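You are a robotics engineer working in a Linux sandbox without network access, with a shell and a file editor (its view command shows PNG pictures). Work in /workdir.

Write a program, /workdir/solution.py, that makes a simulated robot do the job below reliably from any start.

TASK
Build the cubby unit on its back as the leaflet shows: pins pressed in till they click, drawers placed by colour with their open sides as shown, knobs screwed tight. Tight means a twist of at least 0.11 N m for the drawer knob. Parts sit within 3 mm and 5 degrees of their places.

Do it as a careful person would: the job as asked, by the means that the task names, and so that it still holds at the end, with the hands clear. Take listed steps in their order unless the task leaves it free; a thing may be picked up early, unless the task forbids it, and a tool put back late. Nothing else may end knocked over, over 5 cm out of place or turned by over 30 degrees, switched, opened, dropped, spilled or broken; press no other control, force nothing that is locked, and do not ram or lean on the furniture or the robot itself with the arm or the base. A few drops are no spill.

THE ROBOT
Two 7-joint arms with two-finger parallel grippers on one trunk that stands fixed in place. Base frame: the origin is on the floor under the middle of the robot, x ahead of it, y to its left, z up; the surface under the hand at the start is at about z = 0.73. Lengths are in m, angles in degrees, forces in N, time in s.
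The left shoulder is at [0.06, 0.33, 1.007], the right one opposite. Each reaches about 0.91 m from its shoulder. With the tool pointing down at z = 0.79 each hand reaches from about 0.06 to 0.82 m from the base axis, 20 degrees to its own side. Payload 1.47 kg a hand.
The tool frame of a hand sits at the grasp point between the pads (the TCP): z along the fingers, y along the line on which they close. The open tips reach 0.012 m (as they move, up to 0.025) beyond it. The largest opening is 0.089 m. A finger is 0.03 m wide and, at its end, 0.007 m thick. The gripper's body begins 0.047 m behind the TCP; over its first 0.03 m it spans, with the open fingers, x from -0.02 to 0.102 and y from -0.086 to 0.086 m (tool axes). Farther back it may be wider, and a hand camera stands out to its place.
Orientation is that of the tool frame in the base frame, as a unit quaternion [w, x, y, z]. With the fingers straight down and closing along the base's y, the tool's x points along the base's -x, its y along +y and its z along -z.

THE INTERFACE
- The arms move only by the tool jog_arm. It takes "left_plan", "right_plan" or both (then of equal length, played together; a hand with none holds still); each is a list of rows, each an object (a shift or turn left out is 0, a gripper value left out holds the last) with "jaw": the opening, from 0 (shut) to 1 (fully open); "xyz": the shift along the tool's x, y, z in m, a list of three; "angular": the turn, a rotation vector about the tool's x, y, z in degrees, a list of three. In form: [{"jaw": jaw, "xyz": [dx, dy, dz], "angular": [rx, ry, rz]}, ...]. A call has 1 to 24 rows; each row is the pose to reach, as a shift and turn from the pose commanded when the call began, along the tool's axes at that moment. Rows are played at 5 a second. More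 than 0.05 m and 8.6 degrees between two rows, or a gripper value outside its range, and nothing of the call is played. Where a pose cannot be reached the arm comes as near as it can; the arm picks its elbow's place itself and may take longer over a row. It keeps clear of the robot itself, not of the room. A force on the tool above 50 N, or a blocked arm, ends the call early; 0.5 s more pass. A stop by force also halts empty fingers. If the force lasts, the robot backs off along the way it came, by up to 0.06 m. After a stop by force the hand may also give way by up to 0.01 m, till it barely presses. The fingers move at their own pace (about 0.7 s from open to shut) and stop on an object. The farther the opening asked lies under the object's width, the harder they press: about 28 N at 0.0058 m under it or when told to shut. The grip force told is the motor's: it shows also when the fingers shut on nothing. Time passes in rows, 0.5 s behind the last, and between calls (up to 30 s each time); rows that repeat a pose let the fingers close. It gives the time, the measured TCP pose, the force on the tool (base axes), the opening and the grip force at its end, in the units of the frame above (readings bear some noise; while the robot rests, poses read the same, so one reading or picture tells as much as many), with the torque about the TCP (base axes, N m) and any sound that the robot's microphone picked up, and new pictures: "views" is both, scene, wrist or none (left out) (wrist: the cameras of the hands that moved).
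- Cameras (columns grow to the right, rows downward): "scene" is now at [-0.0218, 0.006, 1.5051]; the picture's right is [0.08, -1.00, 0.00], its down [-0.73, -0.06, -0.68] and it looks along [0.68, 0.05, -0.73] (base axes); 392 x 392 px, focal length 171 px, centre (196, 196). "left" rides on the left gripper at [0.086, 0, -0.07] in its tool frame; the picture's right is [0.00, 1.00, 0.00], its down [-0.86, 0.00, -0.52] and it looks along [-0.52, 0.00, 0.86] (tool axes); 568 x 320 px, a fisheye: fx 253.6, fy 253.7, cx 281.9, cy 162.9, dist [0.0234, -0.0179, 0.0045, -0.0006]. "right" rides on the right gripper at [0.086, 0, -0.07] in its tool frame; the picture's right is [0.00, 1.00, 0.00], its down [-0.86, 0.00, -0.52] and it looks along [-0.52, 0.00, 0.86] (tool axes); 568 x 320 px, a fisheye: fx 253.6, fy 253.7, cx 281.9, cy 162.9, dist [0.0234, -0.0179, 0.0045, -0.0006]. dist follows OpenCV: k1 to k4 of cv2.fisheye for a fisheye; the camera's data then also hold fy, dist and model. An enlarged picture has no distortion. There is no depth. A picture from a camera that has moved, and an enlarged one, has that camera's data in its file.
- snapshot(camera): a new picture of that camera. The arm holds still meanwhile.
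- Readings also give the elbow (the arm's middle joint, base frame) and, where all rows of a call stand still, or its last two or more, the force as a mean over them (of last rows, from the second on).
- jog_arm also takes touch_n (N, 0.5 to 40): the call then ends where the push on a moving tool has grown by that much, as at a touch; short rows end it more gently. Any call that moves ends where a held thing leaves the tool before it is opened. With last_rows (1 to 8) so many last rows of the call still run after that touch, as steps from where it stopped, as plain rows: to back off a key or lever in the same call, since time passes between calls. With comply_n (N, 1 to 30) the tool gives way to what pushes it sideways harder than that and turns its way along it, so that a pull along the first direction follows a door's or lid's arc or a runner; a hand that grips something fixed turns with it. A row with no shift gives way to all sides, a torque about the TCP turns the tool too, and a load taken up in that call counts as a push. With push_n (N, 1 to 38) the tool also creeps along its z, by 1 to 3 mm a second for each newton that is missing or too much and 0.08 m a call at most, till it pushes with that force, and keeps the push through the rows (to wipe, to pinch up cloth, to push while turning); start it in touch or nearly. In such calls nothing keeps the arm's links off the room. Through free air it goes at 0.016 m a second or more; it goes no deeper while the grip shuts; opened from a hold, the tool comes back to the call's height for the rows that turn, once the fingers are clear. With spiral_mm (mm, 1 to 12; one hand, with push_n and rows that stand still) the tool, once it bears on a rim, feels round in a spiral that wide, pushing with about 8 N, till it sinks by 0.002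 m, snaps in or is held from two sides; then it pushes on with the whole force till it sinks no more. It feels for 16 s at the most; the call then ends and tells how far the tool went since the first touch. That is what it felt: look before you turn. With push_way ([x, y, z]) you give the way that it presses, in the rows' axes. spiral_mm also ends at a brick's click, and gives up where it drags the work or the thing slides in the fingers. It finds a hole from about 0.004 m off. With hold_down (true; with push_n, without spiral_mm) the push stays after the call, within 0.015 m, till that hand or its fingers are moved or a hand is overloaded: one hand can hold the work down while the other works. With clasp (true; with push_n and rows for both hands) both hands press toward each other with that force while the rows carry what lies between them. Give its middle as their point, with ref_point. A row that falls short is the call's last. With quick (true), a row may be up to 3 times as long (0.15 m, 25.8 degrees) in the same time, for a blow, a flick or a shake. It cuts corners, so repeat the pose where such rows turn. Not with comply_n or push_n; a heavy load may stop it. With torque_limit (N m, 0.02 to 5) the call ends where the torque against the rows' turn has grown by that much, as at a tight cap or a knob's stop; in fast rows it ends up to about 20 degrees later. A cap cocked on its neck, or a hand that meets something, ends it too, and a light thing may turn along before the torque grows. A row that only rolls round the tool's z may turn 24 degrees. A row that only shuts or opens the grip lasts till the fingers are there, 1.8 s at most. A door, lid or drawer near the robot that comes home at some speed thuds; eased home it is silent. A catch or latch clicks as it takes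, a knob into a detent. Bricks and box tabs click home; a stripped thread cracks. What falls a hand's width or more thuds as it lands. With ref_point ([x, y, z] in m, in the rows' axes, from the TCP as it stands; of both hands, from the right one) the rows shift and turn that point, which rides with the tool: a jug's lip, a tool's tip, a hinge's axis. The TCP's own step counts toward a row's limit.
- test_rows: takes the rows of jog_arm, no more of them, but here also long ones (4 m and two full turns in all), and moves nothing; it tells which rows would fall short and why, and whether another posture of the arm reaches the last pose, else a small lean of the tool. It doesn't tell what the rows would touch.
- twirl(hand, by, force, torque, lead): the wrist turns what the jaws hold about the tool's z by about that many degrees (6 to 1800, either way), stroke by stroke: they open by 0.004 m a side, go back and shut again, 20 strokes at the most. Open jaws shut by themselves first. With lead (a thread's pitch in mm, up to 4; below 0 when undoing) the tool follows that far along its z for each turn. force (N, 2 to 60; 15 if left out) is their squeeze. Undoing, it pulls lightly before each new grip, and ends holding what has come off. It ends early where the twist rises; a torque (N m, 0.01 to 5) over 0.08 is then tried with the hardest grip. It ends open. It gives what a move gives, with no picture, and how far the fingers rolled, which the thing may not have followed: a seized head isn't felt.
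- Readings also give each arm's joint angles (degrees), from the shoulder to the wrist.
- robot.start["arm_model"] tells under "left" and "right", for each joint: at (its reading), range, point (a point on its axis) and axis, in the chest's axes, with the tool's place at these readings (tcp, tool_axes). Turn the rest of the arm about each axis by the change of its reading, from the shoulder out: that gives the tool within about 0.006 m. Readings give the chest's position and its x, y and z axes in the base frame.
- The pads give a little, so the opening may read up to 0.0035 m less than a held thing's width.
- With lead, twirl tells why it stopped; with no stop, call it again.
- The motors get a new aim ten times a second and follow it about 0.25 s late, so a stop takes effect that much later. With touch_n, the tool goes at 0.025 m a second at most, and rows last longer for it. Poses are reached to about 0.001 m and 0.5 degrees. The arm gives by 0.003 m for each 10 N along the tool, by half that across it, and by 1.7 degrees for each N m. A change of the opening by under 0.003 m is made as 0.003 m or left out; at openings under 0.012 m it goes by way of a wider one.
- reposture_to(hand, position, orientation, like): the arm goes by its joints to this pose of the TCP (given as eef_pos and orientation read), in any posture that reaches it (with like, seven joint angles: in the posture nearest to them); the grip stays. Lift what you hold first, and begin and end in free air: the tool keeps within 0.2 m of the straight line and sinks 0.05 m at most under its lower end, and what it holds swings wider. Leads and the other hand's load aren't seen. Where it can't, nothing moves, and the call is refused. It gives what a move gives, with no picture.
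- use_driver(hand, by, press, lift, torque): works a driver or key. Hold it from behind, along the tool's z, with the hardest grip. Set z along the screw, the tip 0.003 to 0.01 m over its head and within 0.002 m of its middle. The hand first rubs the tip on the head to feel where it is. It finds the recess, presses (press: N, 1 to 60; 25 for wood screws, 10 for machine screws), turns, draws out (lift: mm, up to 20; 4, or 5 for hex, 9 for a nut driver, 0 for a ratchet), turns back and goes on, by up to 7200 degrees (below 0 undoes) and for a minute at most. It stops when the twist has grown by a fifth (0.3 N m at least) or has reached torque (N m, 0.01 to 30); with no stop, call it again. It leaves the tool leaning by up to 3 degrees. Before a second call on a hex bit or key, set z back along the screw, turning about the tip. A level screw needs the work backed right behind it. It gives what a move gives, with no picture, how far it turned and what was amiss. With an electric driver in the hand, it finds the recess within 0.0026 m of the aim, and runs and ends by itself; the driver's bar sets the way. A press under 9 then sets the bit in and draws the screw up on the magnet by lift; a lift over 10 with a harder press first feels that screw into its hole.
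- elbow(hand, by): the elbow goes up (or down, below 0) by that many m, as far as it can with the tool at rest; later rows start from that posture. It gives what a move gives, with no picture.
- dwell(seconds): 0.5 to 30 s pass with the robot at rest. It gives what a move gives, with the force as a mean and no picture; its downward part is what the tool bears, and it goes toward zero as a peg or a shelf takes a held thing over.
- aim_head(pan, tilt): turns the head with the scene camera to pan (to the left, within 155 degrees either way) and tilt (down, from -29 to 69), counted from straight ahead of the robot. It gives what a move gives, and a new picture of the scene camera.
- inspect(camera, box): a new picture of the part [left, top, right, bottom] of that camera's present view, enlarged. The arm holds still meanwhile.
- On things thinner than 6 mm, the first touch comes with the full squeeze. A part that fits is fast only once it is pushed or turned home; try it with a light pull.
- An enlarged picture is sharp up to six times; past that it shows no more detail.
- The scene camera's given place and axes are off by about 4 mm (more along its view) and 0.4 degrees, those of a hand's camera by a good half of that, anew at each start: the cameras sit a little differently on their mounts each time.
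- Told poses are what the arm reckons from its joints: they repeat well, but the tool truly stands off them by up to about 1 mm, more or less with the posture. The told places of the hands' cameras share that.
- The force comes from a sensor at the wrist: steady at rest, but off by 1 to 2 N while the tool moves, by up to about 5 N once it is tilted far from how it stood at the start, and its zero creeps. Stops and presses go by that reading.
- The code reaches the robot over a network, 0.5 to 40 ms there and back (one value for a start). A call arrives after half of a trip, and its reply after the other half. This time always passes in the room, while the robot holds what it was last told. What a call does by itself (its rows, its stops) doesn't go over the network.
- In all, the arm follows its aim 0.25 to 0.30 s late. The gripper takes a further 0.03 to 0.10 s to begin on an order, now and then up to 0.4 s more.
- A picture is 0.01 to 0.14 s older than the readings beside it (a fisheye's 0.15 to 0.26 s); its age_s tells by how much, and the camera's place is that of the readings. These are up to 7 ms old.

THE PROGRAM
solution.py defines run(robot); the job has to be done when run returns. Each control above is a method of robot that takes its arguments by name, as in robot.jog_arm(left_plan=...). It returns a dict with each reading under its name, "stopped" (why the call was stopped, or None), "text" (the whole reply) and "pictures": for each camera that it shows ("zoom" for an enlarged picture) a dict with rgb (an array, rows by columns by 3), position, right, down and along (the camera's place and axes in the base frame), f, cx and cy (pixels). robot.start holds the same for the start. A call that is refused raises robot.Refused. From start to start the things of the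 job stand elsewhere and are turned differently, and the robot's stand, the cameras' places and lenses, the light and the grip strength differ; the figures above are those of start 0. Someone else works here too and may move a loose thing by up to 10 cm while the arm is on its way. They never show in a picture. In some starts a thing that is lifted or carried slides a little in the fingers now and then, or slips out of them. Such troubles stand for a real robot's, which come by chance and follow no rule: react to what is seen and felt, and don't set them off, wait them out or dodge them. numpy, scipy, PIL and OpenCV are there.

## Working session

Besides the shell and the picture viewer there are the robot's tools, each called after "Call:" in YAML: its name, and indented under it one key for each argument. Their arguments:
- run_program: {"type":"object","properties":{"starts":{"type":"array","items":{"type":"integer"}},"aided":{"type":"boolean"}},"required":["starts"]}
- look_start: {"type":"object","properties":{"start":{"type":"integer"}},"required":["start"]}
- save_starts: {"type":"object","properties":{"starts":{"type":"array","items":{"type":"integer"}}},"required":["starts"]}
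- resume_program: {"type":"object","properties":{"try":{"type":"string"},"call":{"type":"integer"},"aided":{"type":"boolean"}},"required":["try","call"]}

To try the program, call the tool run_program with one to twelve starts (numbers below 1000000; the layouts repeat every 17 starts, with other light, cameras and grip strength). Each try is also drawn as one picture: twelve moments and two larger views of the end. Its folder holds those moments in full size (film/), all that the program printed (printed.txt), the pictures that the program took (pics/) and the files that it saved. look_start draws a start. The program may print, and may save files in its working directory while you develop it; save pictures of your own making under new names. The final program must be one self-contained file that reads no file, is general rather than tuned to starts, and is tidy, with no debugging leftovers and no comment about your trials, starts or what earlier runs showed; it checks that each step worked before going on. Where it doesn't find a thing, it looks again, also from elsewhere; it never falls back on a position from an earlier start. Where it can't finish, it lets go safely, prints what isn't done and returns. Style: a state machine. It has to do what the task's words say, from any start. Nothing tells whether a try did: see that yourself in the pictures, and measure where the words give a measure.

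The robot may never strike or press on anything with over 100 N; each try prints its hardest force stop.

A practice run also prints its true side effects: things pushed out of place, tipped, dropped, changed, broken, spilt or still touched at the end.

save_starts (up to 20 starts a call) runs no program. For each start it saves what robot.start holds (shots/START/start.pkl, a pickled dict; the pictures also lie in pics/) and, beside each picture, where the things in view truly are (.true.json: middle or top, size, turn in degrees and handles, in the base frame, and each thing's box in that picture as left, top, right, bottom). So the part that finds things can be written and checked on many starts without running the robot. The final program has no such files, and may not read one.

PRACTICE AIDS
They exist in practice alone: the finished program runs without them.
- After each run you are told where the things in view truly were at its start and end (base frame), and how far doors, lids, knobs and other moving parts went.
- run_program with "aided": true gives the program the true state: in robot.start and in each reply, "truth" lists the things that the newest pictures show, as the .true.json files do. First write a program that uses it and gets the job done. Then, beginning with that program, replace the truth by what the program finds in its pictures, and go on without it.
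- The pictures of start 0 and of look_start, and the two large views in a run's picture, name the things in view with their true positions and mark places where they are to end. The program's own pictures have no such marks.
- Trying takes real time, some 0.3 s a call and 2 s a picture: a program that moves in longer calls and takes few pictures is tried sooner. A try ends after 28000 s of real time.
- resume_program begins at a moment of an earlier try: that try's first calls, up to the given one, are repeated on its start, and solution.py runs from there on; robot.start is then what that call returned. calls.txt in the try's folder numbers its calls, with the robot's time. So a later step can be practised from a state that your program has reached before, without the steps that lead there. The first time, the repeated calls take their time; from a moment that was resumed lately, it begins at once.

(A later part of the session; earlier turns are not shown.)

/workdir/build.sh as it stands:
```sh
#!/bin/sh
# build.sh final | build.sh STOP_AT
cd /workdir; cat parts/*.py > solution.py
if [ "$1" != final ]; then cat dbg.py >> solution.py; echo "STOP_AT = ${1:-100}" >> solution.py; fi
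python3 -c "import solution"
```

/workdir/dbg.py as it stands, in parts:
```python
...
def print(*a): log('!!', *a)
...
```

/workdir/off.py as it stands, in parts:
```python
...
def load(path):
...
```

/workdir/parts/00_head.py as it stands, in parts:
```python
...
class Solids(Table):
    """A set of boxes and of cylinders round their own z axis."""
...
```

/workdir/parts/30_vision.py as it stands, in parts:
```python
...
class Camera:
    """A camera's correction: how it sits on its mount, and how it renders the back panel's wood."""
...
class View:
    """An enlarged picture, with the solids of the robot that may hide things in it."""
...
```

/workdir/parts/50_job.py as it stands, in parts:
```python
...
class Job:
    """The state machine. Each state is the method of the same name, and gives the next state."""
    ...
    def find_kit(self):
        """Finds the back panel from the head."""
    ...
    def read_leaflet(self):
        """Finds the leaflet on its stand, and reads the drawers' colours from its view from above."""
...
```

Call:
run_program:
  starts: [20,26,30,31,32,33,34,35]

```text
start 20: the program ran to its end; ended at 13 s after 8 calls; force stops 0; side effects: none; picture: runs/020_start20/film.png
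truly, at the start (base frame, m): side panel middle [0.44, 0.22, 0.781], turned 0.0 degrees; side panel middle [0.5, 0.22, 0.781], turned 0.0 degrees; shelf board middle [0.56, 0.25, 0.777], turned -90.0 degrees; shelf board middle [0.62, 0.25, 0.777], turned -90.0 degrees; shelf board middle [0.68, 0.25, 0.777], turned -90.0 degrees; divider middle [0.43, 0.045, 0.781], turned 0.0 degrees; divider middle [0.43, -0.05, 0.781], turned 0.0 degrees; divider middle [0.43, -0.145, 0.781], turned 0.0 degrees; small red drawer middle [0.694, -0.385, 0.786], turned 94.0 degrees; small yellow drawer middle [0.58, -0.355, 0.786], turned -95.0 degrees; small blue drawer middle [0.653, -0.261, 0.786], turned -21.0 degrees; small green drawer middle [0.551, -0.269, 0.786], turned -172.0 degrees; drawer knob middle [0.495, -0.245, 0.753], turned -90.0 degrees; locking pin middle [0.385, -0.165, 0.766], turned 123.0 degrees; drawer knob middle [0.473, -0.302, 0.753], turned 162.0 degrees; locking pin middle [0.396, -0.309, 0.766], turned -47.0 degrees
truly, at the end (base frame, m): side panel middle [0.44, 0.22, 0.781], turned 0.0 degrees; side panel middle [0.5, 0.22, 0.781], turned 0.0 degrees; shelf board middle [0.56, 0.25, 0.777], turned -90.0 degrees; shelf board middle [0.62, 0.25, 0.777], turned -90.0 degrees; shelf board middle [0.68, 0.25, 0.777], turned -90.0 degrees; divider middle [0.43, 0.045, 0.781], turned 0.0 degrees; divider middle [0.43, -0.05, 0.781], turned 0.0 degrees; divider middle [0.43, -0.145, 0.781], turned 0.0 degrees; small red drawer middle [0.694, -0.385, 0.786], turned 94.0 degrees; small yellow drawer middle [0.58, -0.355, 0.786], turned -95.0 degrees; small blue drawer middle [0.653, -0.261, 0.786], turned -21.0 degrees; small green drawer middle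 [0.551, -0.269, 0.786], turned -172.0 degrees; drawer knob middle [0.495, -0.245, 0.753], turned -90.0 degrees; locking pin middle [0.385, -0.165, 0.766], turned 123.0 degrees; drawer knob middle [0.473, -0.302, 0.753], turned 162.0 degrees; locking pin middle [0.396, -0.309, 0.766], turned -47.0 degrees
[594.  -52.3] ['green', 'blue', 'yellow', 'red']
done 0 troubles 0

start 26: the program ran to its end; ended at 15 s after 8 calls; force stops 0; side effects: none; picture: runs/020_start26/film.png
truly, at the start (base frame, m): side panel middle [0.34, 0.17, 0.781], turned 0.0 degrees; side panel middle [0.4, 0.17, 0.781], turned 0.0 degrees; shelf board middle [0.46, 0.2, 0.777], turned -90.0 degrees; shelf board middle [0.52, 0.2, 0.777], turned -90.0 degrees; shelf board middle [0.58, 0.2, 0.777], turned -90.0 degrees; divider middle [0.33, -0.005, 0.781], turned 0.0 degrees; divider middle [0.33, -0.1, 0.781], turned 0.0 degrees; divider middle [0.33, -0.195, 0.781], turned 0.0 degrees; small red drawer middle [0.584, -0.435, 0.786], turned 150.0 degrees; small yellow drawer middle [0.479, -0.477, 0.786], turned -66.0 degrees; small blue drawer middle [0.57, -0.315, 0.786], turned -100.0 degrees; small green drawer middle [0.48, -0.315, 0.786], turned -82.0 degrees; drawer knob middle [0.395, -0.295, 0.753], turned -90.0 degrees; locking pin middle [0.302, -0.265, 0.766], turned -56.0 degrees; drawer knob middle [0.395, -0.351, 0.753], turned -90.0 degrees; locking pin middle [0.271, -0.353, 0.766], turned 10.0 degrees
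truly, at the end (base frame, m): side panel middle [0.34, 0.17, 0.781], turned 0.0 degrees; side panel middle [0.4, 0.17, 0.781], turned 0.0 degrees; shelf board middle [0.46, 0.2, 0.777], turned -90.0 degrees; shelf board middle [0.52, 0.2, 0.777], turned -90.0 degrees; shelf board middle [0.58, 0.2, 0.777], turned -90.0 degrees; divider middle [0.33, -0.005, 0.781], turned 0.0 degrees; divider middle [0.33, -0.1, 0.781], turned 0.0 degrees; divider middle [0.33, -0.195, 0.781], turned 0.0 degrees; small red drawer middle [0.584, -0.435, 0.786], turned 150.0 degrees; small yellow drawer middle [0.479, -0.477, 0.786], turned -66.0 degrees; small blue drawer middle [0.57, -0.315, 0.786], turned -100.0 degrees; small green drawer middle [0.48, -0.315, 0.786], turned -82.0 degrees; drawer knob middle [0.395, -0.295, 0.753], turned -90.0 degrees; locking pin middle [0.302, -0.265, 0.766], turned -56.0 degrees; drawer knob middle [0.395, -0.351, 0.753], turned -90.0 degrees; locking pin middle [0.271, -0.353, 0.766], turned 10.0 degrees
[ 483.  -105.3] ['green', 'blue', 'yellow', 'red']
done 0 troubles 0

start 30: the program ran to its end; ended at 15 s after 8 calls; force stops 0; side effects: none; picture: runs/020_start30/film.png
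truly, at the start (base frame, m): side panel middle [0.44, 0.22, 0.781], turned 0.0 degrees; side panel middle [0.5, 0.22, 0.781], turned 0.0 degrees; shelf board middle [0.56, 0.25, 0.777], turned -90.0 degrees; shelf board middle [0.62, 0.25, 0.777], turned -90.0 degrees; shelf board middle [0.68, 0.25, 0.777], turned -90.0 degrees; divider middle [0.43, 0.045, 0.781], turned 0.0 degrees; divider middle [0.43, -0.05, 0.781], turned 0.0 degrees; divider middle [0.43, -0.145, 0.781], turned 0.0 degrees; small red drawer middle [0.655, -0.372, 0.786], turned 7.0 degrees; small yellow drawer middle [0.58, -0.355, 0.786], turned -95.0 degrees; small blue drawer middle [0.691, -0.259, 0.786], turned 119.0 degrees; small green drawer middle [0.58, -0.265, 0.786], turned -82.0 degrees; drawer knob middle [0.508, -0.216, 0.753], turned -75.0 degrees; locking pin middle [0.446, -0.212, 0.766], turned 99.0 degrees; drawer knob middle [0.516, -0.303, 0.753], turned 0.0 degrees; locking pin middle [0.364, -0.273, 0.766], turned -1.0 degrees
truly, at the end (base frame, m): side panel middle [0.44, 0.22, 0.781], turned 0.0 degrees; side panel middle [0.5, 0.22, 0.781], turned 0.0 degrees; shelf board middle [0.56, 0.25, 0.777], turned -90.0 degrees; shelf board middle [0.62, 0.25, 0.777], turned -90.0 degrees; shelf board middle [0.68, 0.25, 0.777], turned -90.0 degrees; divider middle [0.43, 0.045, 0.781], turned 0.0 degrees; divider middle [0.43, -0.05, 0.781], turned 0.0 degrees; divider middle [0.43, -0.145, 0.781], turned 0.0 degrees; small red drawer middle [0.655, -0.372, 0.786], turned 7.0 degrees; small yellow drawer middle [0.58, -0.355, 0.786], turned -95.0 degrees; small blue drawer middle [0.691, -0.259, 0.786], turned 119.0 degrees; small green drawer middle [0.58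, -0.265, 0.786], turned -82.0 degrees; drawer knob middle [0.508, -0.216, 0.753], turned -75.0 degrees; locking pin middle [0.446, -0.212, 0.766], turned 99.0 degrees; drawer knob middle [0.516, -0.303, 0.753], turned 0.0 degrees; locking pin middle [0.364, -0.273, 0.766], turned -1.0 degrees
[584.5 -49.6] ['green', 'blue', 'yellow', 'red']
done 0 troubles 0

start 31: the program ran to its end; ended at 21 s after 10 calls; force stops 0; side effects: none; picture: runs/020_start31/film.png
truly, at the start (base frame, m): side panel middle [0.44, 0.22, 0.781], turned 0.0 degrees; side panel middle [0.5, 0.22, 0.781], turned 0.0 degrees; shelf board middle [0.56, 0.25, 0.777], turned -90.0 degrees; shelf board middle [0.62, 0.25, 0.777], turned -90.0 degrees; shelf board middle [0.68, 0.25, 0.777], turned -90.0 degrees; divider middle [0.43, 0.045, 0.781], turned 0.0 degrees; divider middle [0.43, -0.05, 0.781], turned 0.0 degrees; divider middle [0.43, -0.145, 0.781], turned 0.0 degrees; small red drawer middle [0.784, -0.398, 0.756], turned -28.0 degrees; small yellow drawer middle [0.564, -0.345, 0.786], turned -130.0 degrees; small blue drawer middle [0.656, -0.257, 0.786], turned -127.0 degrees; small green drawer middle [0.577, -0.234, 0.786], turned 4.0 degrees; drawer knob middle [0.462, -0.255, 0.753], turned 58.0 degrees; locking pin middle [0.397, -0.214, 0.766], turned -99.0 degrees; drawer knob middle [0.495, -0.301, 0.753], turned -90.0 degrees; locking pin middle [0.383, -0.3, 0.766], turned 2.0 degrees
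truly, at the end (base frame, m): side panel middle [0.44, 0.22, 0.781], turned 0.0 degrees; side panel middle [0.5, 0.22, 0.781], turned 0.0 degrees; shelf board middle [0.56, 0.25, 0.777], turned -90.0 degrees; shelf board middle [0.62, 0.25, 0.777], turned -90.0 degrees; shelf board middle [0.68, 0.25, 0.777], turned -90.0 degrees; divider middle [0.43, 0.045, 0.781], turned 0.0 degrees; divider middle [0.43, -0.05, 0.781], turned 0.0 degrees; divider middle [0.43, -0.145, 0.781], turned 0.0 degrees; small red drawer middle [0.784, -0.398, 0.756], turned -28.0 degrees; small yellow drawer middle [0.564, -0.345, 0.786], turned -130.0 degrees; small blue drawer middle [0.656, -0.257, 0.786], turned -127.0 degrees; small green drawer middle [0.577, -0.234, 0.786], turned 4.0 degrees; drawer knob middle [0.462, -0.255, 0.753], turned 58.0 degrees; locking pin middle [0.397, -0.214, 0.766], turned -99.0 degrees; drawer knob middle [0.495, -0.301, 0.753], turned -90.0 degrees; locking pin middle [0.383, -0.3, 0.766], turned 2.0 degrees
[582.7 -50.7] ['green', 'blue', 'yellow', 'red']
done 0 troubles 0

start 32: the program ran to its end; ended at 14 s after 8 calls; force stops 0; side effects: none; picture: runs/020_start32/film.png
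truly, at the start (base frame, m): side panel middle [0.44, 0.22, 0.781], turned 0.0 degrees; side panel middle [0.5, 0.22, 0.781], turned 0.0 degrees; shelf board middle [0.56, 0.25, 0.777], turned -90.0 degrees; shelf board middle [0.62, 0.25, 0.777], turned -90.0 degrees; shelf board middle [0.68, 0.25, 0.777], turned -90.0 degrees; divider middle [0.43, 0.045, 0.781], turned 0.0 degrees; divider middle [0.43, -0.05, 0.781], turned 0.0 degrees; divider middle [0.43, -0.145, 0.781], turned 0.0 degrees; small red drawer middle [0.716, -0.364, 0.786], turned 179.0 degrees; small yellow drawer middle [0.59, -0.397, 0.786], turned 14.0 degrees; small blue drawer middle [0.678, -0.251, 0.786], turned -2.0 degrees; small green drawer middle [0.558, -0.255, 0.786], turned 102.0 degrees; drawer knob middle [0.495, -0.245, 0.753], turned -90.0 degrees; locking pin middle [0.385, -0.233, 0.766], turned -46.0 degrees; drawer knob middle [0.495, -0.301, 0.753], turned -90.0 degrees; locking pin middle [0.378, -0.294, 0.766], turned -54.0 degrees
truly, at the end (base frame, m): side panel middle [0.44, 0.22, 0.781], turned 0.0 degrees; side panel middle [0.5, 0.22, 0.781], turned 0.0 degrees; shelf board middle [0.56, 0.25, 0.777], turned -90.0 degrees; shelf board middle [0.62, 0.25, 0.777], turned -90.0 degrees; shelf board middle [0.68, 0.25, 0.777], turned -90.0 degrees; divider middle [0.43, 0.045, 0.781], turned 0.0 degrees; divider middle [0.43, -0.05, 0.781], turned 0.0 degrees; divider middle [0.43, -0.145, 0.781], turned 0.0 degrees; small red drawer middle [0.716, -0.364, 0.786], turned 179.0 degrees; small yellow drawer middle [0.59, -0.397, 0.786], turned 14.0 degrees; small blue drawer middle [0.678, -0.251, 0.786], turned -2.0 degrees; small green drawer middle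 [0.558, -0.255, 0.786], turned 102.0 degrees; drawer knob middle [0.495, -0.245, 0.753], turned -90.0 degrees; locking pin middle [0.385, -0.233, 0.766], turned -46.0 degrees; drawer knob middle [0.495, -0.301, 0.753], turned -90.0 degrees; locking pin middle [0.378, -0.294, 0.766], turned -54.0 degrees
[574.8 -53.2] ['green', 'blue', 'yellow', 'red']
done 0 troubles 0

start 33: the program ran to its end; ended at 15 s after 8 calls; force stops 0; side effects: none; picture: runs/020_start33/film.png
truly, at the start (base frame, m): side panel middle [0.44, 0.32, 0.781], turned 0.0 degrees; side panel middle [0.5, 0.32, 0.781], turned 0.0 degrees; shelf board middle [0.56, 0.35, 0.777], turned -90.0 degrees; shelf board middle [0.62, 0.35, 0.777], turned -90.0 degrees; shelf board middle [0.68, 0.35, 0.777], turned -90.0 degrees; divider middle [0.43, 0.145, 0.781], turned 0.0 degrees; divider middle [0.43, 0.05, 0.781], turned 0.0 degrees; divider middle [0.43, -0.045, 0.781], turned 0.0 degrees; small red drawer middle [0.715, -0.285, 0.786], turned 30.0 degrees; small yellow drawer middle [0.576, -0.284, 0.786], turned -34.0 degrees; small blue drawer middle [0.67, -0.165, 0.786], turned -100.0 degrees; small green drawer middle [0.58, -0.165, 0.786], turned -82.0 degrees; drawer knob middle [0.495, -0.145, 0.753], turned -90.0 degrees; locking pin middle [0.397, -0.101, 0.766], turned 69.0 degrees; drawer knob middle [0.495, -0.201, 0.753], turned -90.0 degrees; locking pin middle [0.374, -0.174, 0.766], turned 92.0 degrees
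truly, at the end (base frame, m): side panel middle [0.44, 0.32, 0.781], turned 0.0 degrees; side panel middle [0.5, 0.32, 0.781], turned 0.0 degrees; shelf board middle [0.56, 0.35, 0.777], turned -90.0 degrees; shelf board middle [0.62, 0.35, 0.777], turned -90.0 degrees; shelf board middle [0.68, 0.35, 0.777], turned -90.0 degrees; divider middle [0.43, 0.145, 0.781], turned 0.0 degrees; divider middle [0.43, 0.05, 0.781], turned 0.0 degrees; divider middle [0.43, -0.045, 0.781], turned 0.0 degrees; small red drawer middle [0.715, -0.285, 0.786], turned 30.0 degrees; small yellow drawer middle [0.576, -0.284, 0.786], turned -34.0 degrees; small blue drawer middle [0.67, -0.165, 0.786], turned -100.0 degrees; small green drawer middle [0.58, -0.165, 0.786], turned -82.0 degrees; drawer knob middle [0.495, -0.145, 0.753], turned -90.0 degrees; locking pin middle [0.397, -0.101, 0.766], turned 69.0 degrees; drawer knob middle [0.495, -0.201, 0.753], turned -90.0 degrees; locking pin middle [0.374, -0.174, 0.766], turned 92.0 degrees
[584.2  41.2] ['green', 'blue', 'yellow', 'red']
done 0 troubles 0

start 34: the program ran to its end; ended at 15 s after 8 calls; force stops 0; side effects: none; picture: runs/020_start34/film.png
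truly, at the start (base frame, m): side panel middle [0.44, 0.27, 0.781], turned 0.0 degrees; side panel middle [0.5, 0.27, 0.781], turned 0.0 degrees; shelf board middle [0.56, 0.3, 0.777], turned -90.0 degrees; shelf board middle [0.62, 0.3, 0.777], turned -90.0 degrees; shelf board middle [0.68, 0.3, 0.777], turned -90.0 degrees; divider middle [0.43, 0.095, 0.781], turned 0.0 degrees; divider middle [0.43, 0.0, 0.781], turned 0.0 degrees; divider middle [0.43, -0.095, 0.781], turned 0.0 degrees; small red drawer middle [0.805, -0.258, 0.756], turned 91.0 degrees; small yellow drawer middle [0.58, -0.305, 0.786], turned -95.0 degrees; small blue drawer middle [0.627, -0.192, 0.786], turned 92.0 degrees; small green drawer middle [0.553, -0.22, 0.786], turned -68.0 degrees; drawer knob middle [0.495, -0.195, 0.753], turned -90.0 degrees; locking pin middle [0.443, -0.156, 0.766], turned -131.0 degrees; drawer knob middle [0.495, -0.251, 0.753], turned -90.0 degrees; locking pin middle [0.399, -0.24, 0.766], turned -117.0 degrees
truly, at the end (base frame, m): side panel middle [0.44, 0.27, 0.781], turned 0.0 degrees; side panel middle [0.5, 0.27, 0.781], turned 0.0 degrees; shelf board middle [0.56, 0.3, 0.777], turned -90.0 degrees; shelf board middle [0.62, 0.3, 0.777], turned -90.0 degrees; shelf board middle [0.68, 0.3, 0.777], turned -90.0 degrees; divider middle [0.43, 0.095, 0.781], turned 0.0 degrees; divider middle [0.43, 0.0, 0.781], turned 0.0 degrees; divider middle [0.43, -0.095, 0.781], turned 0.0 degrees; small red drawer middle [0.805, -0.258, 0.756], turned 91.0 degrees; small yellow drawer middle [0.58, -0.305, 0.786], turned -95.0 degrees; small blue drawer middle [0.627, -0.192, 0.786], turned 92.0 degrees; small green drawer middle [0.553, -0.22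, 0.786], turned -68.0 degrees; drawer knob middle [0.495, -0.195, 0.753], turned -90.0 degrees; locking pin middle [0.443, -0.156, 0.766], turned -131.0 degrees; drawer knob middle [0.495, -0.251, 0.753], turned -90.0 degrees; locking pin middle [0.399, -0.24, 0.766], turned -117.0 degrees
[593.1 -10.9] ['green', 'blue', 'yellow', 'red']
done 0 troubles 0

start 35: the program ran to its end; ended at 19 s after 10 calls; force stops 0; side effects: none; picture: runs/020_start35/film.png
truly, at the start (base frame, m): side panel middle [0.39, 0.22, 0.781], turned 0.0 degrees; side panel middle [0.45, 0.22, 0.781], turned 0.0 degrees; shelf board middle [0.51, 0.25, 0.777], turned -90.0 degrees; shelf board middle [0.57, 0.25, 0.777], turned -90.0 degrees; shelf board middle [0.63, 0.25, 0.777], turned -90.0 degrees; divider middle [0.38, 0.045, 0.781], turned 0.0 degrees; divider middle [0.38, -0.05, 0.781], turned 0.0 degrees; divider middle [0.38, -0.145, 0.781], turned 0.0 degrees; small red drawer middle [0.657, -0.341, 0.786], turned -72.0 degrees; small yellow drawer middle [0.53, -0.355, 0.786], turned -95.0 degrees; small blue drawer middle [0.62, -0.265, 0.786], turned -100.0 degrees; small green drawer middle [0.536, -0.246, 0.786], turned -109.0 degrees; drawer knob middle [0.414, -0.243, 0.753], turned -16.0 degrees; locking pin middle [0.36, -0.233, 0.763], turned 78.0 degrees; drawer knob middle [0.409, -0.307, 0.753], turned -5.0 degrees; locking pin middle [0.314, -0.279, 0.766], turned 24.0 degrees
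truly, at the end (base frame, m): side panel middle [0.39, 0.22, 0.781], turned 0.0 degrees; side panel middle [0.45, 0.22, 0.781], turned 0.0 degrees; shelf board middle [0.51, 0.25, 0.777], turned -90.0 degrees; shelf board middle [0.57, 0.25, 0.777], turned -90.0 degrees; shelf board middle [0.63, 0.25, 0.777], turned -90.0 degrees; divider middle [0.38, 0.045, 0.781], turned 0.0 degrees; divider middle [0.38, -0.05, 0.781], turned 0.0 degrees; divider middle [0.38, -0.145, 0.781], turned 0.0 degrees; small red drawer middle [0.657, -0.341, 0.786], turned -72.0 degrees; small yellow drawer middle [0.53, -0.355, 0.786], turned -95.0 degrees; small blue drawer middle [0.62, -0.265, 0.786], turned -100.0 degrees; small green drawer middle [0.536, -0.246, 0.786], turned -109.0 degrees; drawer knob middle [0.414, -0.243, 0.753], turned -16.0 degrees; locking pin middle [0.36, -0.233, 0.763], turned 78.0 degrees; drawer knob middle [0.409, -0.307, 0.753], turned -5.0 degrees; locking pin middle [0.314, -0.279, 0.766], turned 24.0 degrees
[538.1 -51.6] ['green', 'blue', 'yellow', 'red']
done 0 troubles 0
```

```bash
cd /workdir; cat > t22.py <<'E'
from off import *
import types
rng=np.random.default_rng(0)
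for run in sorted(glob.glob('runs/020_*')):
    res=[]
    for trial in range(5):
        gain=np.exp(rng.uniform(-.13,.13,3))*rng.uniform(.6,1.25); cam=Camera((.005,.5)); k=[0]
        def picture(arm,point,radius):
            p,name,scr,_=pickle.load(open('%s/v%03d.pkl'%(run,k[0]),'rb')); k[0]+=1
            im=cv2.GaussianBlur(cv2.imdecode(p['rgb'],1).astype(np.float32),(0,0),rng.uniform(.1,1.0))
            p['rgb']=np.clip(im*gain+rng.normal(0,2,im.shape),0,255).astype(np.uint8); return View(p,cam,Solids(*scr))
        j=Job.__new__(Job); j.rig=types.SimpleNamespace(arms=[]); j.troubles=Counter(); j.eyes=types.SimpleNamespace(picture=picture)
        try: j.find_kit(); j.read_leaflet(); res.append(''.join(c[0] for c in j.world.colours)+str((j.world.origin[:2,3]*1e3).round().astype(int)))
        except Trouble as t: res.append(str(t)[:20])
    print(run[5:],res)
E
python3 t22.py
```

```text
020_start20 ['gbyr[592 -53]', 'gbyr[592 -52]', 'gbyr[592 -53]', 'gbyr[592 -53]', 'gbyr[594 -52]']
020_start26 ['gbyr[ 482 -105]', 'gbyr[ 482 -105]', 'gbyr[ 483 -105]', 'gbyr[ 483 -105]', 'gbyr[ 482 -105]']
020_start30 ['gbyr[585 -50]', 'gbyr[584 -50]', 'gbyr[584 -50]', 'gbyr[584 -50]', 'gbyr[584 -50]']
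020_start31 ['gbyr[583 -51]', 'gbyr[582 -50]', 'gbyr[584 -51]', 'gbyr[583 -51]', 'gbyr[583 -51]']
020_start32 ['gbyr[575 -53]', 'gbyr[574 -52]', 'gbyr[574 -52]', 'gbyr[574 -52]', 'gbyr[574 -52]']
020_start33 ['gbyr[585  41]', 'gbyr[584  41]', 'gbyr[583  41]', 'gbyr[582  41]', 'gbyr[583  41]']
020_start34 ['gbyr[593 -11]', 'gbyr[593 -11]', 'gbyr[593 -11]', 'gbyr[593 -11]', 'gbyr[593 -11]']
020_start35 ['gbyr[538 -52]', 'the back panel is no', 'gbyr[538 -52]', 'gbyr[538 -52]', 'gbyr[538 -52]']
```

```bash
cd /workdir; ./build.sh 100
```

```text
(no output)
```

Call:
run_program:
  starts: [20,30,31,32,33,34]
  aided: true

```text
start 20: the program ran to its end; ended at 368 s after 267 calls; force stops 0; side effects: none; picture: runs/021_start20/film.png
truly, at the start (base frame, m): side panel middle [0.44, 0.22, 0.781], turned 0.0 degrees; side panel middle [0.5, 0.22, 0.781], turned 0.0 degrees; shelf board middle [0.56, 0.25, 0.777], turned -90.0 degrees; shelf board middle [0.62, 0.25, 0.777], turned -90.0 degrees; shelf board middle [0.68, 0.25, 0.777], turned -90.0 degrees; divider middle [0.43, 0.045, 0.781], turned 0.0 degrees; divider middle [0.43, -0.05, 0.781], turned 0.0 degrees; divider middle [0.43, -0.145, 0.781], turned 0.0 degrees; small red drawer middle [0.694, -0.385, 0.786], turned 94.0 degrees; small yellow drawer middle [0.58, -0.355, 0.786], turned -95.0 degrees; small blue drawer middle [0.653, -0.261, 0.786], turned -21.0 degrees; small green drawer middle [0.551, -0.269, 0.786], turned -172.0 degrees; drawer knob middle [0.495, -0.245, 0.753], turned -90.0 degrees; locking pin middle [0.385, -0.165, 0.766], turned 123.0 degrees; drawer knob middle [0.473, -0.302, 0.753], turned 162.0 degrees; locking pin middle [0.396, -0.309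, 0.766], turned -47.0 degrees
truly, at the end (base frame, m): side panel middle [0.59, -0.15, 0.785], turned -90.0 degrees; side panel middle [0.591, 0.05, 0.785], turned -90.0 degrees; shelf board middle [0.655, -0.051, 0.789], turned 90.0 degrees; shelf board middle [0.618, 0.25, 0.777], turned -90.0 degrees; shelf board middle [0.656, 0.256, 0.782], turned -91.0 degrees; divider middle [0.43, 0.045, 0.781], turned 0.0 degrees; divider middle [0.43, -0.05, 0.781], turned 0.0 degrees; divider middle [0.43, -0.145, 0.781], turned 0.0 degrees; small red drawer middle [0.694, -0.385, 0.786], turned 94.0 degrees; small yellow drawer middle [0.58, -0.355, 0.786], turned -95.0 degrees; small blue drawer middle [0.653, -0.261, 0.786], turned -21.0 degrees; small green drawer middle [0.551, -0.269, 0.786], turned -172.0 degrees; drawer knob middle [0.495, -0.245, 0.753], turned -90.0 degrees; locking pin middle [0.385, -0.165, 0.766], turned 123.0 degrees; drawer knob middle [0.473, -0.302, 0.753], turned 162.0 degrees; locking pin middle [0.396, -0.309, 0.766], turned -47.0 degrees
done 3 troubles 6

start 30: the program ran to its end; ended at 1529 s after 696 calls; force stops 0; side effects: none; picture: runs/021_start30/film.png
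truly, at the start (base frame, m): side panel middle [0.44, 0.22, 0.781], turned 0.0 degrees; side panel middle [0.5, 0.22, 0.781], turned 0.0 degrees; shelf board middle [0.56, 0.25, 0.777], turned -90.0 degrees; shelf board middle [0.62, 0.25, 0.777], turned -90.0 degrees; shelf board middle [0.68, 0.25, 0.777], turned -90.0 degrees; divider middle [0.43, 0.045, 0.781], turned 0.0 degrees; divider middle [0.43, -0.05, 0.781], turned 0.0 degrees; divider middle [0.43, -0.145, 0.781], turned 0.0 degrees; small red drawer middle [0.655, -0.372, 0.786], turned 7.0 degrees; small yellow drawer middle [0.58, -0.355, 0.786], turned -95.0 degrees; small blue drawer middle [0.691, -0.259, 0.786], turned 119.0 degrees; small green drawer middle [0.58, -0.265, 0.786], turned -82.0 degrees; drawer knob middle [0.508, -0.216, 0.753], turned -75.0 degrees; locking pin middle [0.446, -0.212, 0.766], turned 99.0 degrees; drawer knob middle [0.516, -0.303, 0.753], turned 0.0 degrees; locking pin middle [0.364, -0.273, 0.766], turned -1.0 degrees
truly, at the end (base frame, m): side panel middle [0.591, -0.149, 0.785], turned -90.0 degrees; side panel middle [0.59, 0.051, 0.785], turned 90.0 degrees; shelf board middle [0.59, -0.049, 0.789], turned 90.0 degrees; shelf board middle [0.655, -0.049, 0.789], turned -90.0 degrees; shelf board middle [0.526, -0.049, 0.789], turned -90.0 degrees; divider middle [0.623, -0.083, 0.785], turned -90.0 degrees; divider middle [0.558, -0.082, 0.785], turned -90.0 degrees; divider middle [0.623, -0.016, 0.785], turned -90.0 degrees; small red drawer middle [0.622, 0.017, 0.798], turned -90.0 degrees; small yellow drawer middle [0.622, -0.049, 0.798], turned -91.0 degrees; small blue drawer middle [0.623, -0.116, 0.798], turned -89.0 degrees; small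 green drawer middle [0.558, -0.116, 0.798], turned -89.0 degrees; drawer knob middle [0.622, 0.017, 0.845], turned 22.0 degrees; locking pin middle [0.527, -0.15, 0.812], turned 100.0 degrees; drawer knob middle [0.622, -0.049, 0.845], turned 1.0 degrees; locking pin middle [0.526, 0.051, 0.812], turned 179.0 degrees
done 20 troubles 1

start 31: the program ran to its end; ended at 1692 s after 845 calls; force stops 0; side effects: none; picture: runs/021_start31/film.png
truly, at the start (base frame, m): side panel middle [0.44, 0.22, 0.781], turned 0.0 degrees; side panel middle [0.5, 0.22, 0.781], turned 0.0 degrees; shelf board middle [0.56, 0.25, 0.777], turned -90.0 degrees; shelf board middle [0.62, 0.25, 0.777], turned -90.0 degrees; shelf board middle [0.68, 0.25, 0.777], turned -90.0 degrees; divider middle [0.43, 0.045, 0.781], turned 0.0 degrees; divider middle [0.43, -0.05, 0.781], turned 0.0 degrees; divider middle [0.43, -0.145, 0.781], turned 0.0 degrees; small red drawer middle [0.784, -0.398, 0.756], turned -28.0 degrees; small yellow drawer middle [0.564, -0.345, 0.786], turned -130.0 degrees; small blue drawer middle [0.656, -0.257, 0.786], turned -127.0 degrees; small green drawer middle [0.577, -0.234, 0.786], turned 4.0 degrees; drawer knob middle [0.462, -0.255, 0.753], turned 58.0 degrees; locking pin middle [0.397, -0.214, 0.766], turned -99.0 degrees; drawer knob middle [0.495, -0.301, 0.753], turned -90.0 degrees; locking pin middle [0.383, -0.3, 0.766], turned 2.0 degrees
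truly, at the end (base frame, m): side panel middle [0.59, -0.149, 0.785], turned -90.0 degrees; side panel middle [0.591, 0.051, 0.785], turned 90.0 degrees; shelf board middle [0.526, -0.049, 0.789], turned 90.0 degrees; shelf board middle [0.59, -0.049, 0.789], turned -90.0 degrees; shelf board middle [0.655, -0.049, 0.789], turned -90.0 degrees; divider middle [0.558, -0.082, 0.785], turned -90.0 degrees; divider middle [0.623, -0.016, 0.785], turned -91.0 degrees; divider middle [0.622, -0.083, 0.785], turned -90.0 degrees; small red drawer middle [0.622, 0.018, 0.798], turned -88.0 degrees; small yellow drawer middle [0.622, -0.049, 0.798], turned -91.0 degrees; small blue drawer middle [0.622, -0.116, 0.798], turned -89.0 degrees; small green drawer middle [0.558, -0.116, 0.798], turned -90.0 degrees; drawer knob middle [0.622, 0.018, 0.845], turned 31.0 degrees; locking pin middle [0.527, 0.051, 0.812], turned -99.0 degrees; drawer knob middle [0.622, -0.049, 0.845], turned -90.0 degrees; locking pin middle [0.654, -0.149, 0.812], turned 92.0 degrees
done 20 troubles 5

start 32: the program ran to its end; ended at 373 s after 270 calls; force stops 0; side effects: none; picture: runs/021_start32/film.png
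truly, at the start (base frame, m): side panel middle [0.44, 0.22, 0.781], turned 0.0 degrees; side panel middle [0.5, 0.22, 0.781], turned 0.0 degrees; shelf board middle [0.56, 0.25, 0.777], turned -90.0 degrees; shelf board middle [0.62, 0.25, 0.777], turned -90.0 degrees; shelf board middle [0.68, 0.25, 0.777], turned -90.0 degrees; divider middle [0.43, 0.045, 0.781], turned 0.0 degrees; divider middle [0.43, -0.05, 0.781], turned 0.0 degrees; divider middle [0.43, -0.145, 0.781], turned 0.0 degrees; small red drawer middle [0.716, -0.364, 0.786], turned 179.0 degrees; small yellow drawer middle [0.59, -0.397, 0.786], turned 14.0 degrees; small blue drawer middle [0.678, -0.251, 0.786], turned -2.0 degrees; small green drawer middle [0.558, -0.255, 0.786], turned 102.0 degrees; drawer knob middle [0.495, -0.245, 0.753], turned -90.0 degrees; locking pin middle [0.385, -0.233, 0.766], turned -46.0 degrees; drawer knob middle [0.495, -0.301, 0.753], turned -90.0 degrees; locking pin middle [0.378, -0.294, 0.766], turned -54.0 degrees
truly, at the end (base frame, m): side panel middle [0.589, -0.15, 0.785], turned -90.0 degrees; side panel middle [0.589, 0.05, 0.785], turned 90.0 degrees; shelf board middle [0.584, 0.249, 0.781], turned -90.0 degrees; shelf board middle [0.622, 0.25, 0.777], turned -90.0 degrees; shelf board middle [0.653, -0.051, 0.789], turned -90.0 degrees; divider middle [0.43, 0.045, 0.781], turned 0.0 degrees; divider middle [0.43, -0.05, 0.781], turned 0.0 degrees; divider middle [0.43, -0.145, 0.781], turned 0.0 degrees; small red drawer middle [0.716, -0.364, 0.786], turned 179.0 degrees; small yellow drawer middle [0.59, -0.397, 0.786], turned 14.0 degrees; small blue drawer middle [0.678, -0.251, 0.786], turned -2.0 degrees; small green drawer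 middle [0.558, -0.255, 0.786], turned 102.0 degrees; drawer knob middle [0.495, -0.245, 0.753], turned -90.0 degrees; locking pin middle [0.385, -0.233, 0.766], turned -46.0 degrees; drawer knob middle [0.495, -0.301, 0.753], turned -90.0 degrees; locking pin middle [0.378, -0.294, 0.766], turned -54.0 degrees
done 3 troubles 6

start 33: the program ran to its end; ended at 1489 s after 745 calls; force stops 0; side effects: none; picture: runs/021_start33/film.png
truly, at the start (base frame, m): side panel middle [0.44, 0.32, 0.781], turned 0.0 degrees; side panel middle [0.5, 0.32, 0.781], turned 0.0 degrees; shelf board middle [0.56, 0.35, 0.777], turned -90.0 degrees; shelf board middle [0.62, 0.35, 0.777], turned -90.0 degrees; shelf board middle [0.68, 0.35, 0.777], turned -90.0 degrees; divider middle [0.43, 0.145, 0.781], turned 0.0 degrees; divider middle [0.43, 0.05, 0.781], turned 0.0 degrees; divider middle [0.43, -0.045, 0.781], turned 0.0 degrees; small red drawer middle [0.715, -0.285, 0.786], turned 30.0 degrees; small yellow drawer middle [0.576, -0.284, 0.786], turned -34.0 degrees; small blue drawer middle [0.67, -0.165, 0.786], turned -100.0 degrees; small green drawer middle [0.58, -0.165, 0.786], turned -82.0 degrees; drawer knob middle [0.495, -0.145, 0.753], turned -90.0 degrees; locking pin middle [0.397, -0.101, 0.766], turned 69.0 degrees; drawer knob middle [0.495, -0.201, 0.753], turned -90.0 degrees; locking pin middle [0.374, -0.174, 0.766], turned 92.0 degrees
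truly, at the end (base frame, m): side panel middle [0.59, -0.05, 0.785], turned 90.0 degrees; side panel middle [0.59, 0.15, 0.785], turned 90.0 degrees; shelf board middle [0.526, 0.05, 0.789], turned -90.0 degrees; shelf board middle [0.59, 0.05, 0.789], turned -90.0 degrees; shelf board middle [0.654, 0.05, 0.789], turned 90.0 degrees; divider middle [0.622, 0.083, 0.785], turned 89.0 degrees; divider middle [0.622, 0.016, 0.785], turned 89.0 degrees; divider middle [0.558, 0.017, 0.785], turned 90.0 degrees; small red drawer middle [0.622, 0.116, 0.798], turned -89.0 degrees; small yellow drawer middle [0.622, 0.049, 0.798], turned -91.0 degrees; small blue drawer middle [0.622, -0.017, 0.798], turned -90.0 degrees; small green drawer middle [0.558, -0.016, 0.798], turned -90.0 degrees; drawer knob middle [0.622, 0.116, 0.845], turned -87.0 degrees; locking pin middle [0.654, 0.15, 0.812], turned -142.0 degrees; drawer knob middle [0.622, 0.049, 0.845], turned -90.0 degrees; locking pin middle [0.654, -0.05, 0.812], turned -28.0 degrees
done 20 troubles 0

start 34: the program ran to its end; ended at 1269 s after 723 calls; force stops 0; side effects: none; picture: runs/021_start34/film.png
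truly, at the start (base frame, m): side panel middle [0.44, 0.27, 0.781], turned 0.0 degrees; side panel middle [0.5, 0.27, 0.781], turned 0.0 degrees; shelf board middle [0.56, 0.3, 0.777], turned -90.0 degrees; shelf board middle [0.62, 0.3, 0.777], turned -90.0 degrees; shelf board middle [0.68, 0.3, 0.777], turned -90.0 degrees; divider middle [0.43, 0.095, 0.781], turned 0.0 degrees; divider middle [0.43, 0.0, 0.781], turned 0.0 degrees; divider middle [0.43, -0.095, 0.781], turned 0.0 degrees; small red drawer middle [0.805, -0.258, 0.756], turned 91.0 degrees; small yellow drawer middle [0.58, -0.305, 0.786], turned -95.0 degrees; small blue drawer middle [0.627, -0.192, 0.786], turned 92.0 degrees; small green drawer middle [0.553, -0.22, 0.786], turned -68.0 degrees; drawer knob middle [0.495, -0.195, 0.753], turned -90.0 degrees; locking pin middle [0.443, -0.156, 0.766], turned -131.0 degrees; drawer knob middle [0.495, -0.251, 0.753], turned -90.0 degrees; locking pin middle [0.399, -0.24, 0.766], turned -117.0 degrees
truly, at the end (base frame, m): side panel middle [0.591, -0.1, 0.785], turned 90.0 degrees; side panel middle [0.59, 0.1, 0.785], turned 90.0 degrees; shelf board middle [0.526, 0.001, 0.789], turned -90.0 degrees; shelf board middle [0.59, 0.0, 0.789], turned -90.0 degrees; shelf board middle [0.655, 0.0, 0.789], turned -90.0 degrees; divider middle [0.622, -0.032, 0.785], turned -90.0 degrees; divider middle [0.623, 0.034, 0.785], turned 90.0 degrees; divider middle [0.558, -0.032, 0.785], turned -90.0 degrees; small red drawer middle [0.623, 0.066, 0.798], turned -90.0 degrees; small yellow drawer middle [0.623, 0.001, 0.798], turned -90.0 degrees; small blue drawer middle [0.623, -0.066, 0.798], turned -90.0 degrees; small green drawer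 middle [0.558, -0.066, 0.798], turned -90.0 degrees; drawer knob middle [0.623, -0.066, 0.845], turned 29.0 degrees; locking pin middle [0.654, 0.1, 0.812], turned -41.0 degrees; drawer knob middle [0.483, -0.256, 0.753], turned -105.0 degrees; locking pin middle [0.526, 0.1, 0.812], turned -117.0 degrees
done 18 troubles 6
```

```bash
cd /workdir; ls runs | tail -20; wc -l parts/*; grep -E -B5 -A6 '!! [A-Z_]*:' runs/021_start20/log.txt | grep -v align | cut -c1-165 | head -120
```

```text
019_start20
019_start23
019_start26
019_start27
019_start28
019_start29
020_start20
020_start26
020_start30
020_start31
020_start32
020_start33
020_start34
020_start35
021_start20
021_start30
021_start31
021_start32
021_start33
021_start34
  189 parts/00_head.py
  180 parts/10_shapes.py
  212 parts/20_rig.py
  434 parts/30_vision.py
   34 parts/35_eyes.py
  216 parts/40_world.py
  121 parts/45_plan.py
  578 parts/50_job.py
 1964 total
 216.2   confirm side panel [39, 40] True 0.57>0.57 d [0.1 0.  0.2] rot 0.1 [  0.1 100.   70.2] y-0 t0.1 ERR[0.2 0.1 0.2] ty-90.0 tt0
 216.2 STEP 2 shelf board left [ 88.9 300.4  58. ] y90 t0.0 lean 15 roll -89 g [  5.4   0.  -15.9] w12 FIT 0.8 cpu 0.3
 216.2 PICK #151
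 223.1   confirm shelf board [41] True 0.66>0.73 d [0.1 1.4 0. ] rot 0.0 [ 89.  301.7  58. ] y90 t0.0 ERR[-0.1  1.5 -0. ] ty-90.0 tt0
 230.6    #162 jog_arm {} stopped in row 3 (left hand): the held thing left the tool [] tcp [ 89.3 306.7 129.6] w0.0
 230.6 !! PICK: the left hand did not get there: stopped in row 3 (left hand): the held thing left the tool; the commanded pose is now the measured one
 230.6 RECOVER #162
 232.8 SURVEY #164
 245.1   confirm shelf board [42, 43, 44, 45] True 0.37>0.54 d [-5.  -0.3  0.1] rot 0.0 [ 23.9 299.8  58. ] y-90 t0.0 ERR[-3.2 -0.1  0. ] ty-90.0 tt5
 245.1   update [42, 43, 44, 45] [ 88.8 319.3  19.9] y0 t0.0 cpu 2 missing {}
 245.1     + shelf board 0.64 [ 34.1 308.4  46.3] y89 t61.5 ERR[-0.4 -0.3  1.6] ty-91.0 tt60
 245.1 STEP 2 shelf board left [-31.2 299.9  58. ] y-90 t0.0 lean 15 roll 107 g [  5.4   0.  -15.9] w12 FIT 0.8 cpu 0.1
--
 273.9    #194 jog_arm {'touch_n': 12} stopped in row 17 (left hand): touch [] tcp [64.3  3.6 96.2] w12.0
 275.9   confirm shelf board [49, 50] True 0.41>0.54 d [-0.1  1.   0.4] rot 1.9 [ 63.7   0.6 146.2] y90 t1.8 ERR[0.1 0.8 0.2] ty90.0 tt2
 286.1   confirm shelf board [51, 52] True 0.57>0.57 d [0.1 0.  0.2] rot 0.0 [64.1  0.  70.2] y90 t0.0 ERR[-0.8  0.5  0.3] ty90.0 tt0
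 286.1 !! CHOOSE: there is no shelf board that a hand can take
 286.1 RECOVER #204
 289.4 SURVEY #206
 297.4    #213 reposture_to {'like': [18.289423985192066, 0.0, 0.0, 110.0, 0.0, 70.0, -99.8960124934743]}  [] tcp [ -7.4 242.1 256.9] w88.8 [19.3, 11.3, -1.6, 96.3, 
 307.6   update [53, 54, 55, 56] [ 23.2 300.2  19.9] y0 t0.0 cpu 1 missing {}
 307.6 !! CHOOSE: there is no shelf board that a hand can take
 307.6 RECOVER #222
 307.6 SURVEY #222
 317.3    #228 reposture_to {'like': [18.27831815353632, 0.0, 0.0, 110.0, 0.0, 70.0, -99.95498001065438]}  [] tcp [ -6.3 243.6 256.6] w88.8 [20.1, 11.5, -2.6, 96.1, 
 327.6   update [57, 58, 59, 60] [ 23.5 300.1  19.9] y0 t0.0 cpu 1 missing {}
 327.6 !! CHOOSE: there is no shelf board that a hand can take
 327.6 RECOVER #237
 327.6 SURVEY #237
 337.5    #243 reposture_to {'like': [18.276184303187755, 0.0, 0.0, 110.0, 0.0, 70.0, -99.98147200586274]}  [] tcp [ -6.1 242.7 257.1] w88.8 [20.2, 11.4, -2.6, 96.2,
 347.9   update [61, 62, 63, 64] [ 24.2 300.4  19.9] y0 t0.0 cpu 1 missing {}
 347.9 !! CHOOSE: there is no shelf board that a hand can take
 347.9 RECOVER #252
 347.9 SURVEY #252
 357.5    #258 reposture_to {'like': [18.356730164475074, 0.0, 0.0, 110.0, 0.0, 70.0, -99.97445498883152]}  [] tcp [ -6.4 242.3 256.9] w88.8 [20.2, 11.7, -2.6, 95.8,
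 367.8   update [65, 66, 67, 68] [ 24.2 300.4  19.9] y0 t0.0 cpu 1 missing {}
 367.8 !! CHOOSE: there is no shelf board that a hand can take
 367.8 RECOVER #267
 367.8 FINISH #267
 367.8 !! Not done: shelf board, shelf board, locking pin, locking pin, locking pin, locking pin, divider, divider, divider, green drawer, blue drawer, yellow drawer
```

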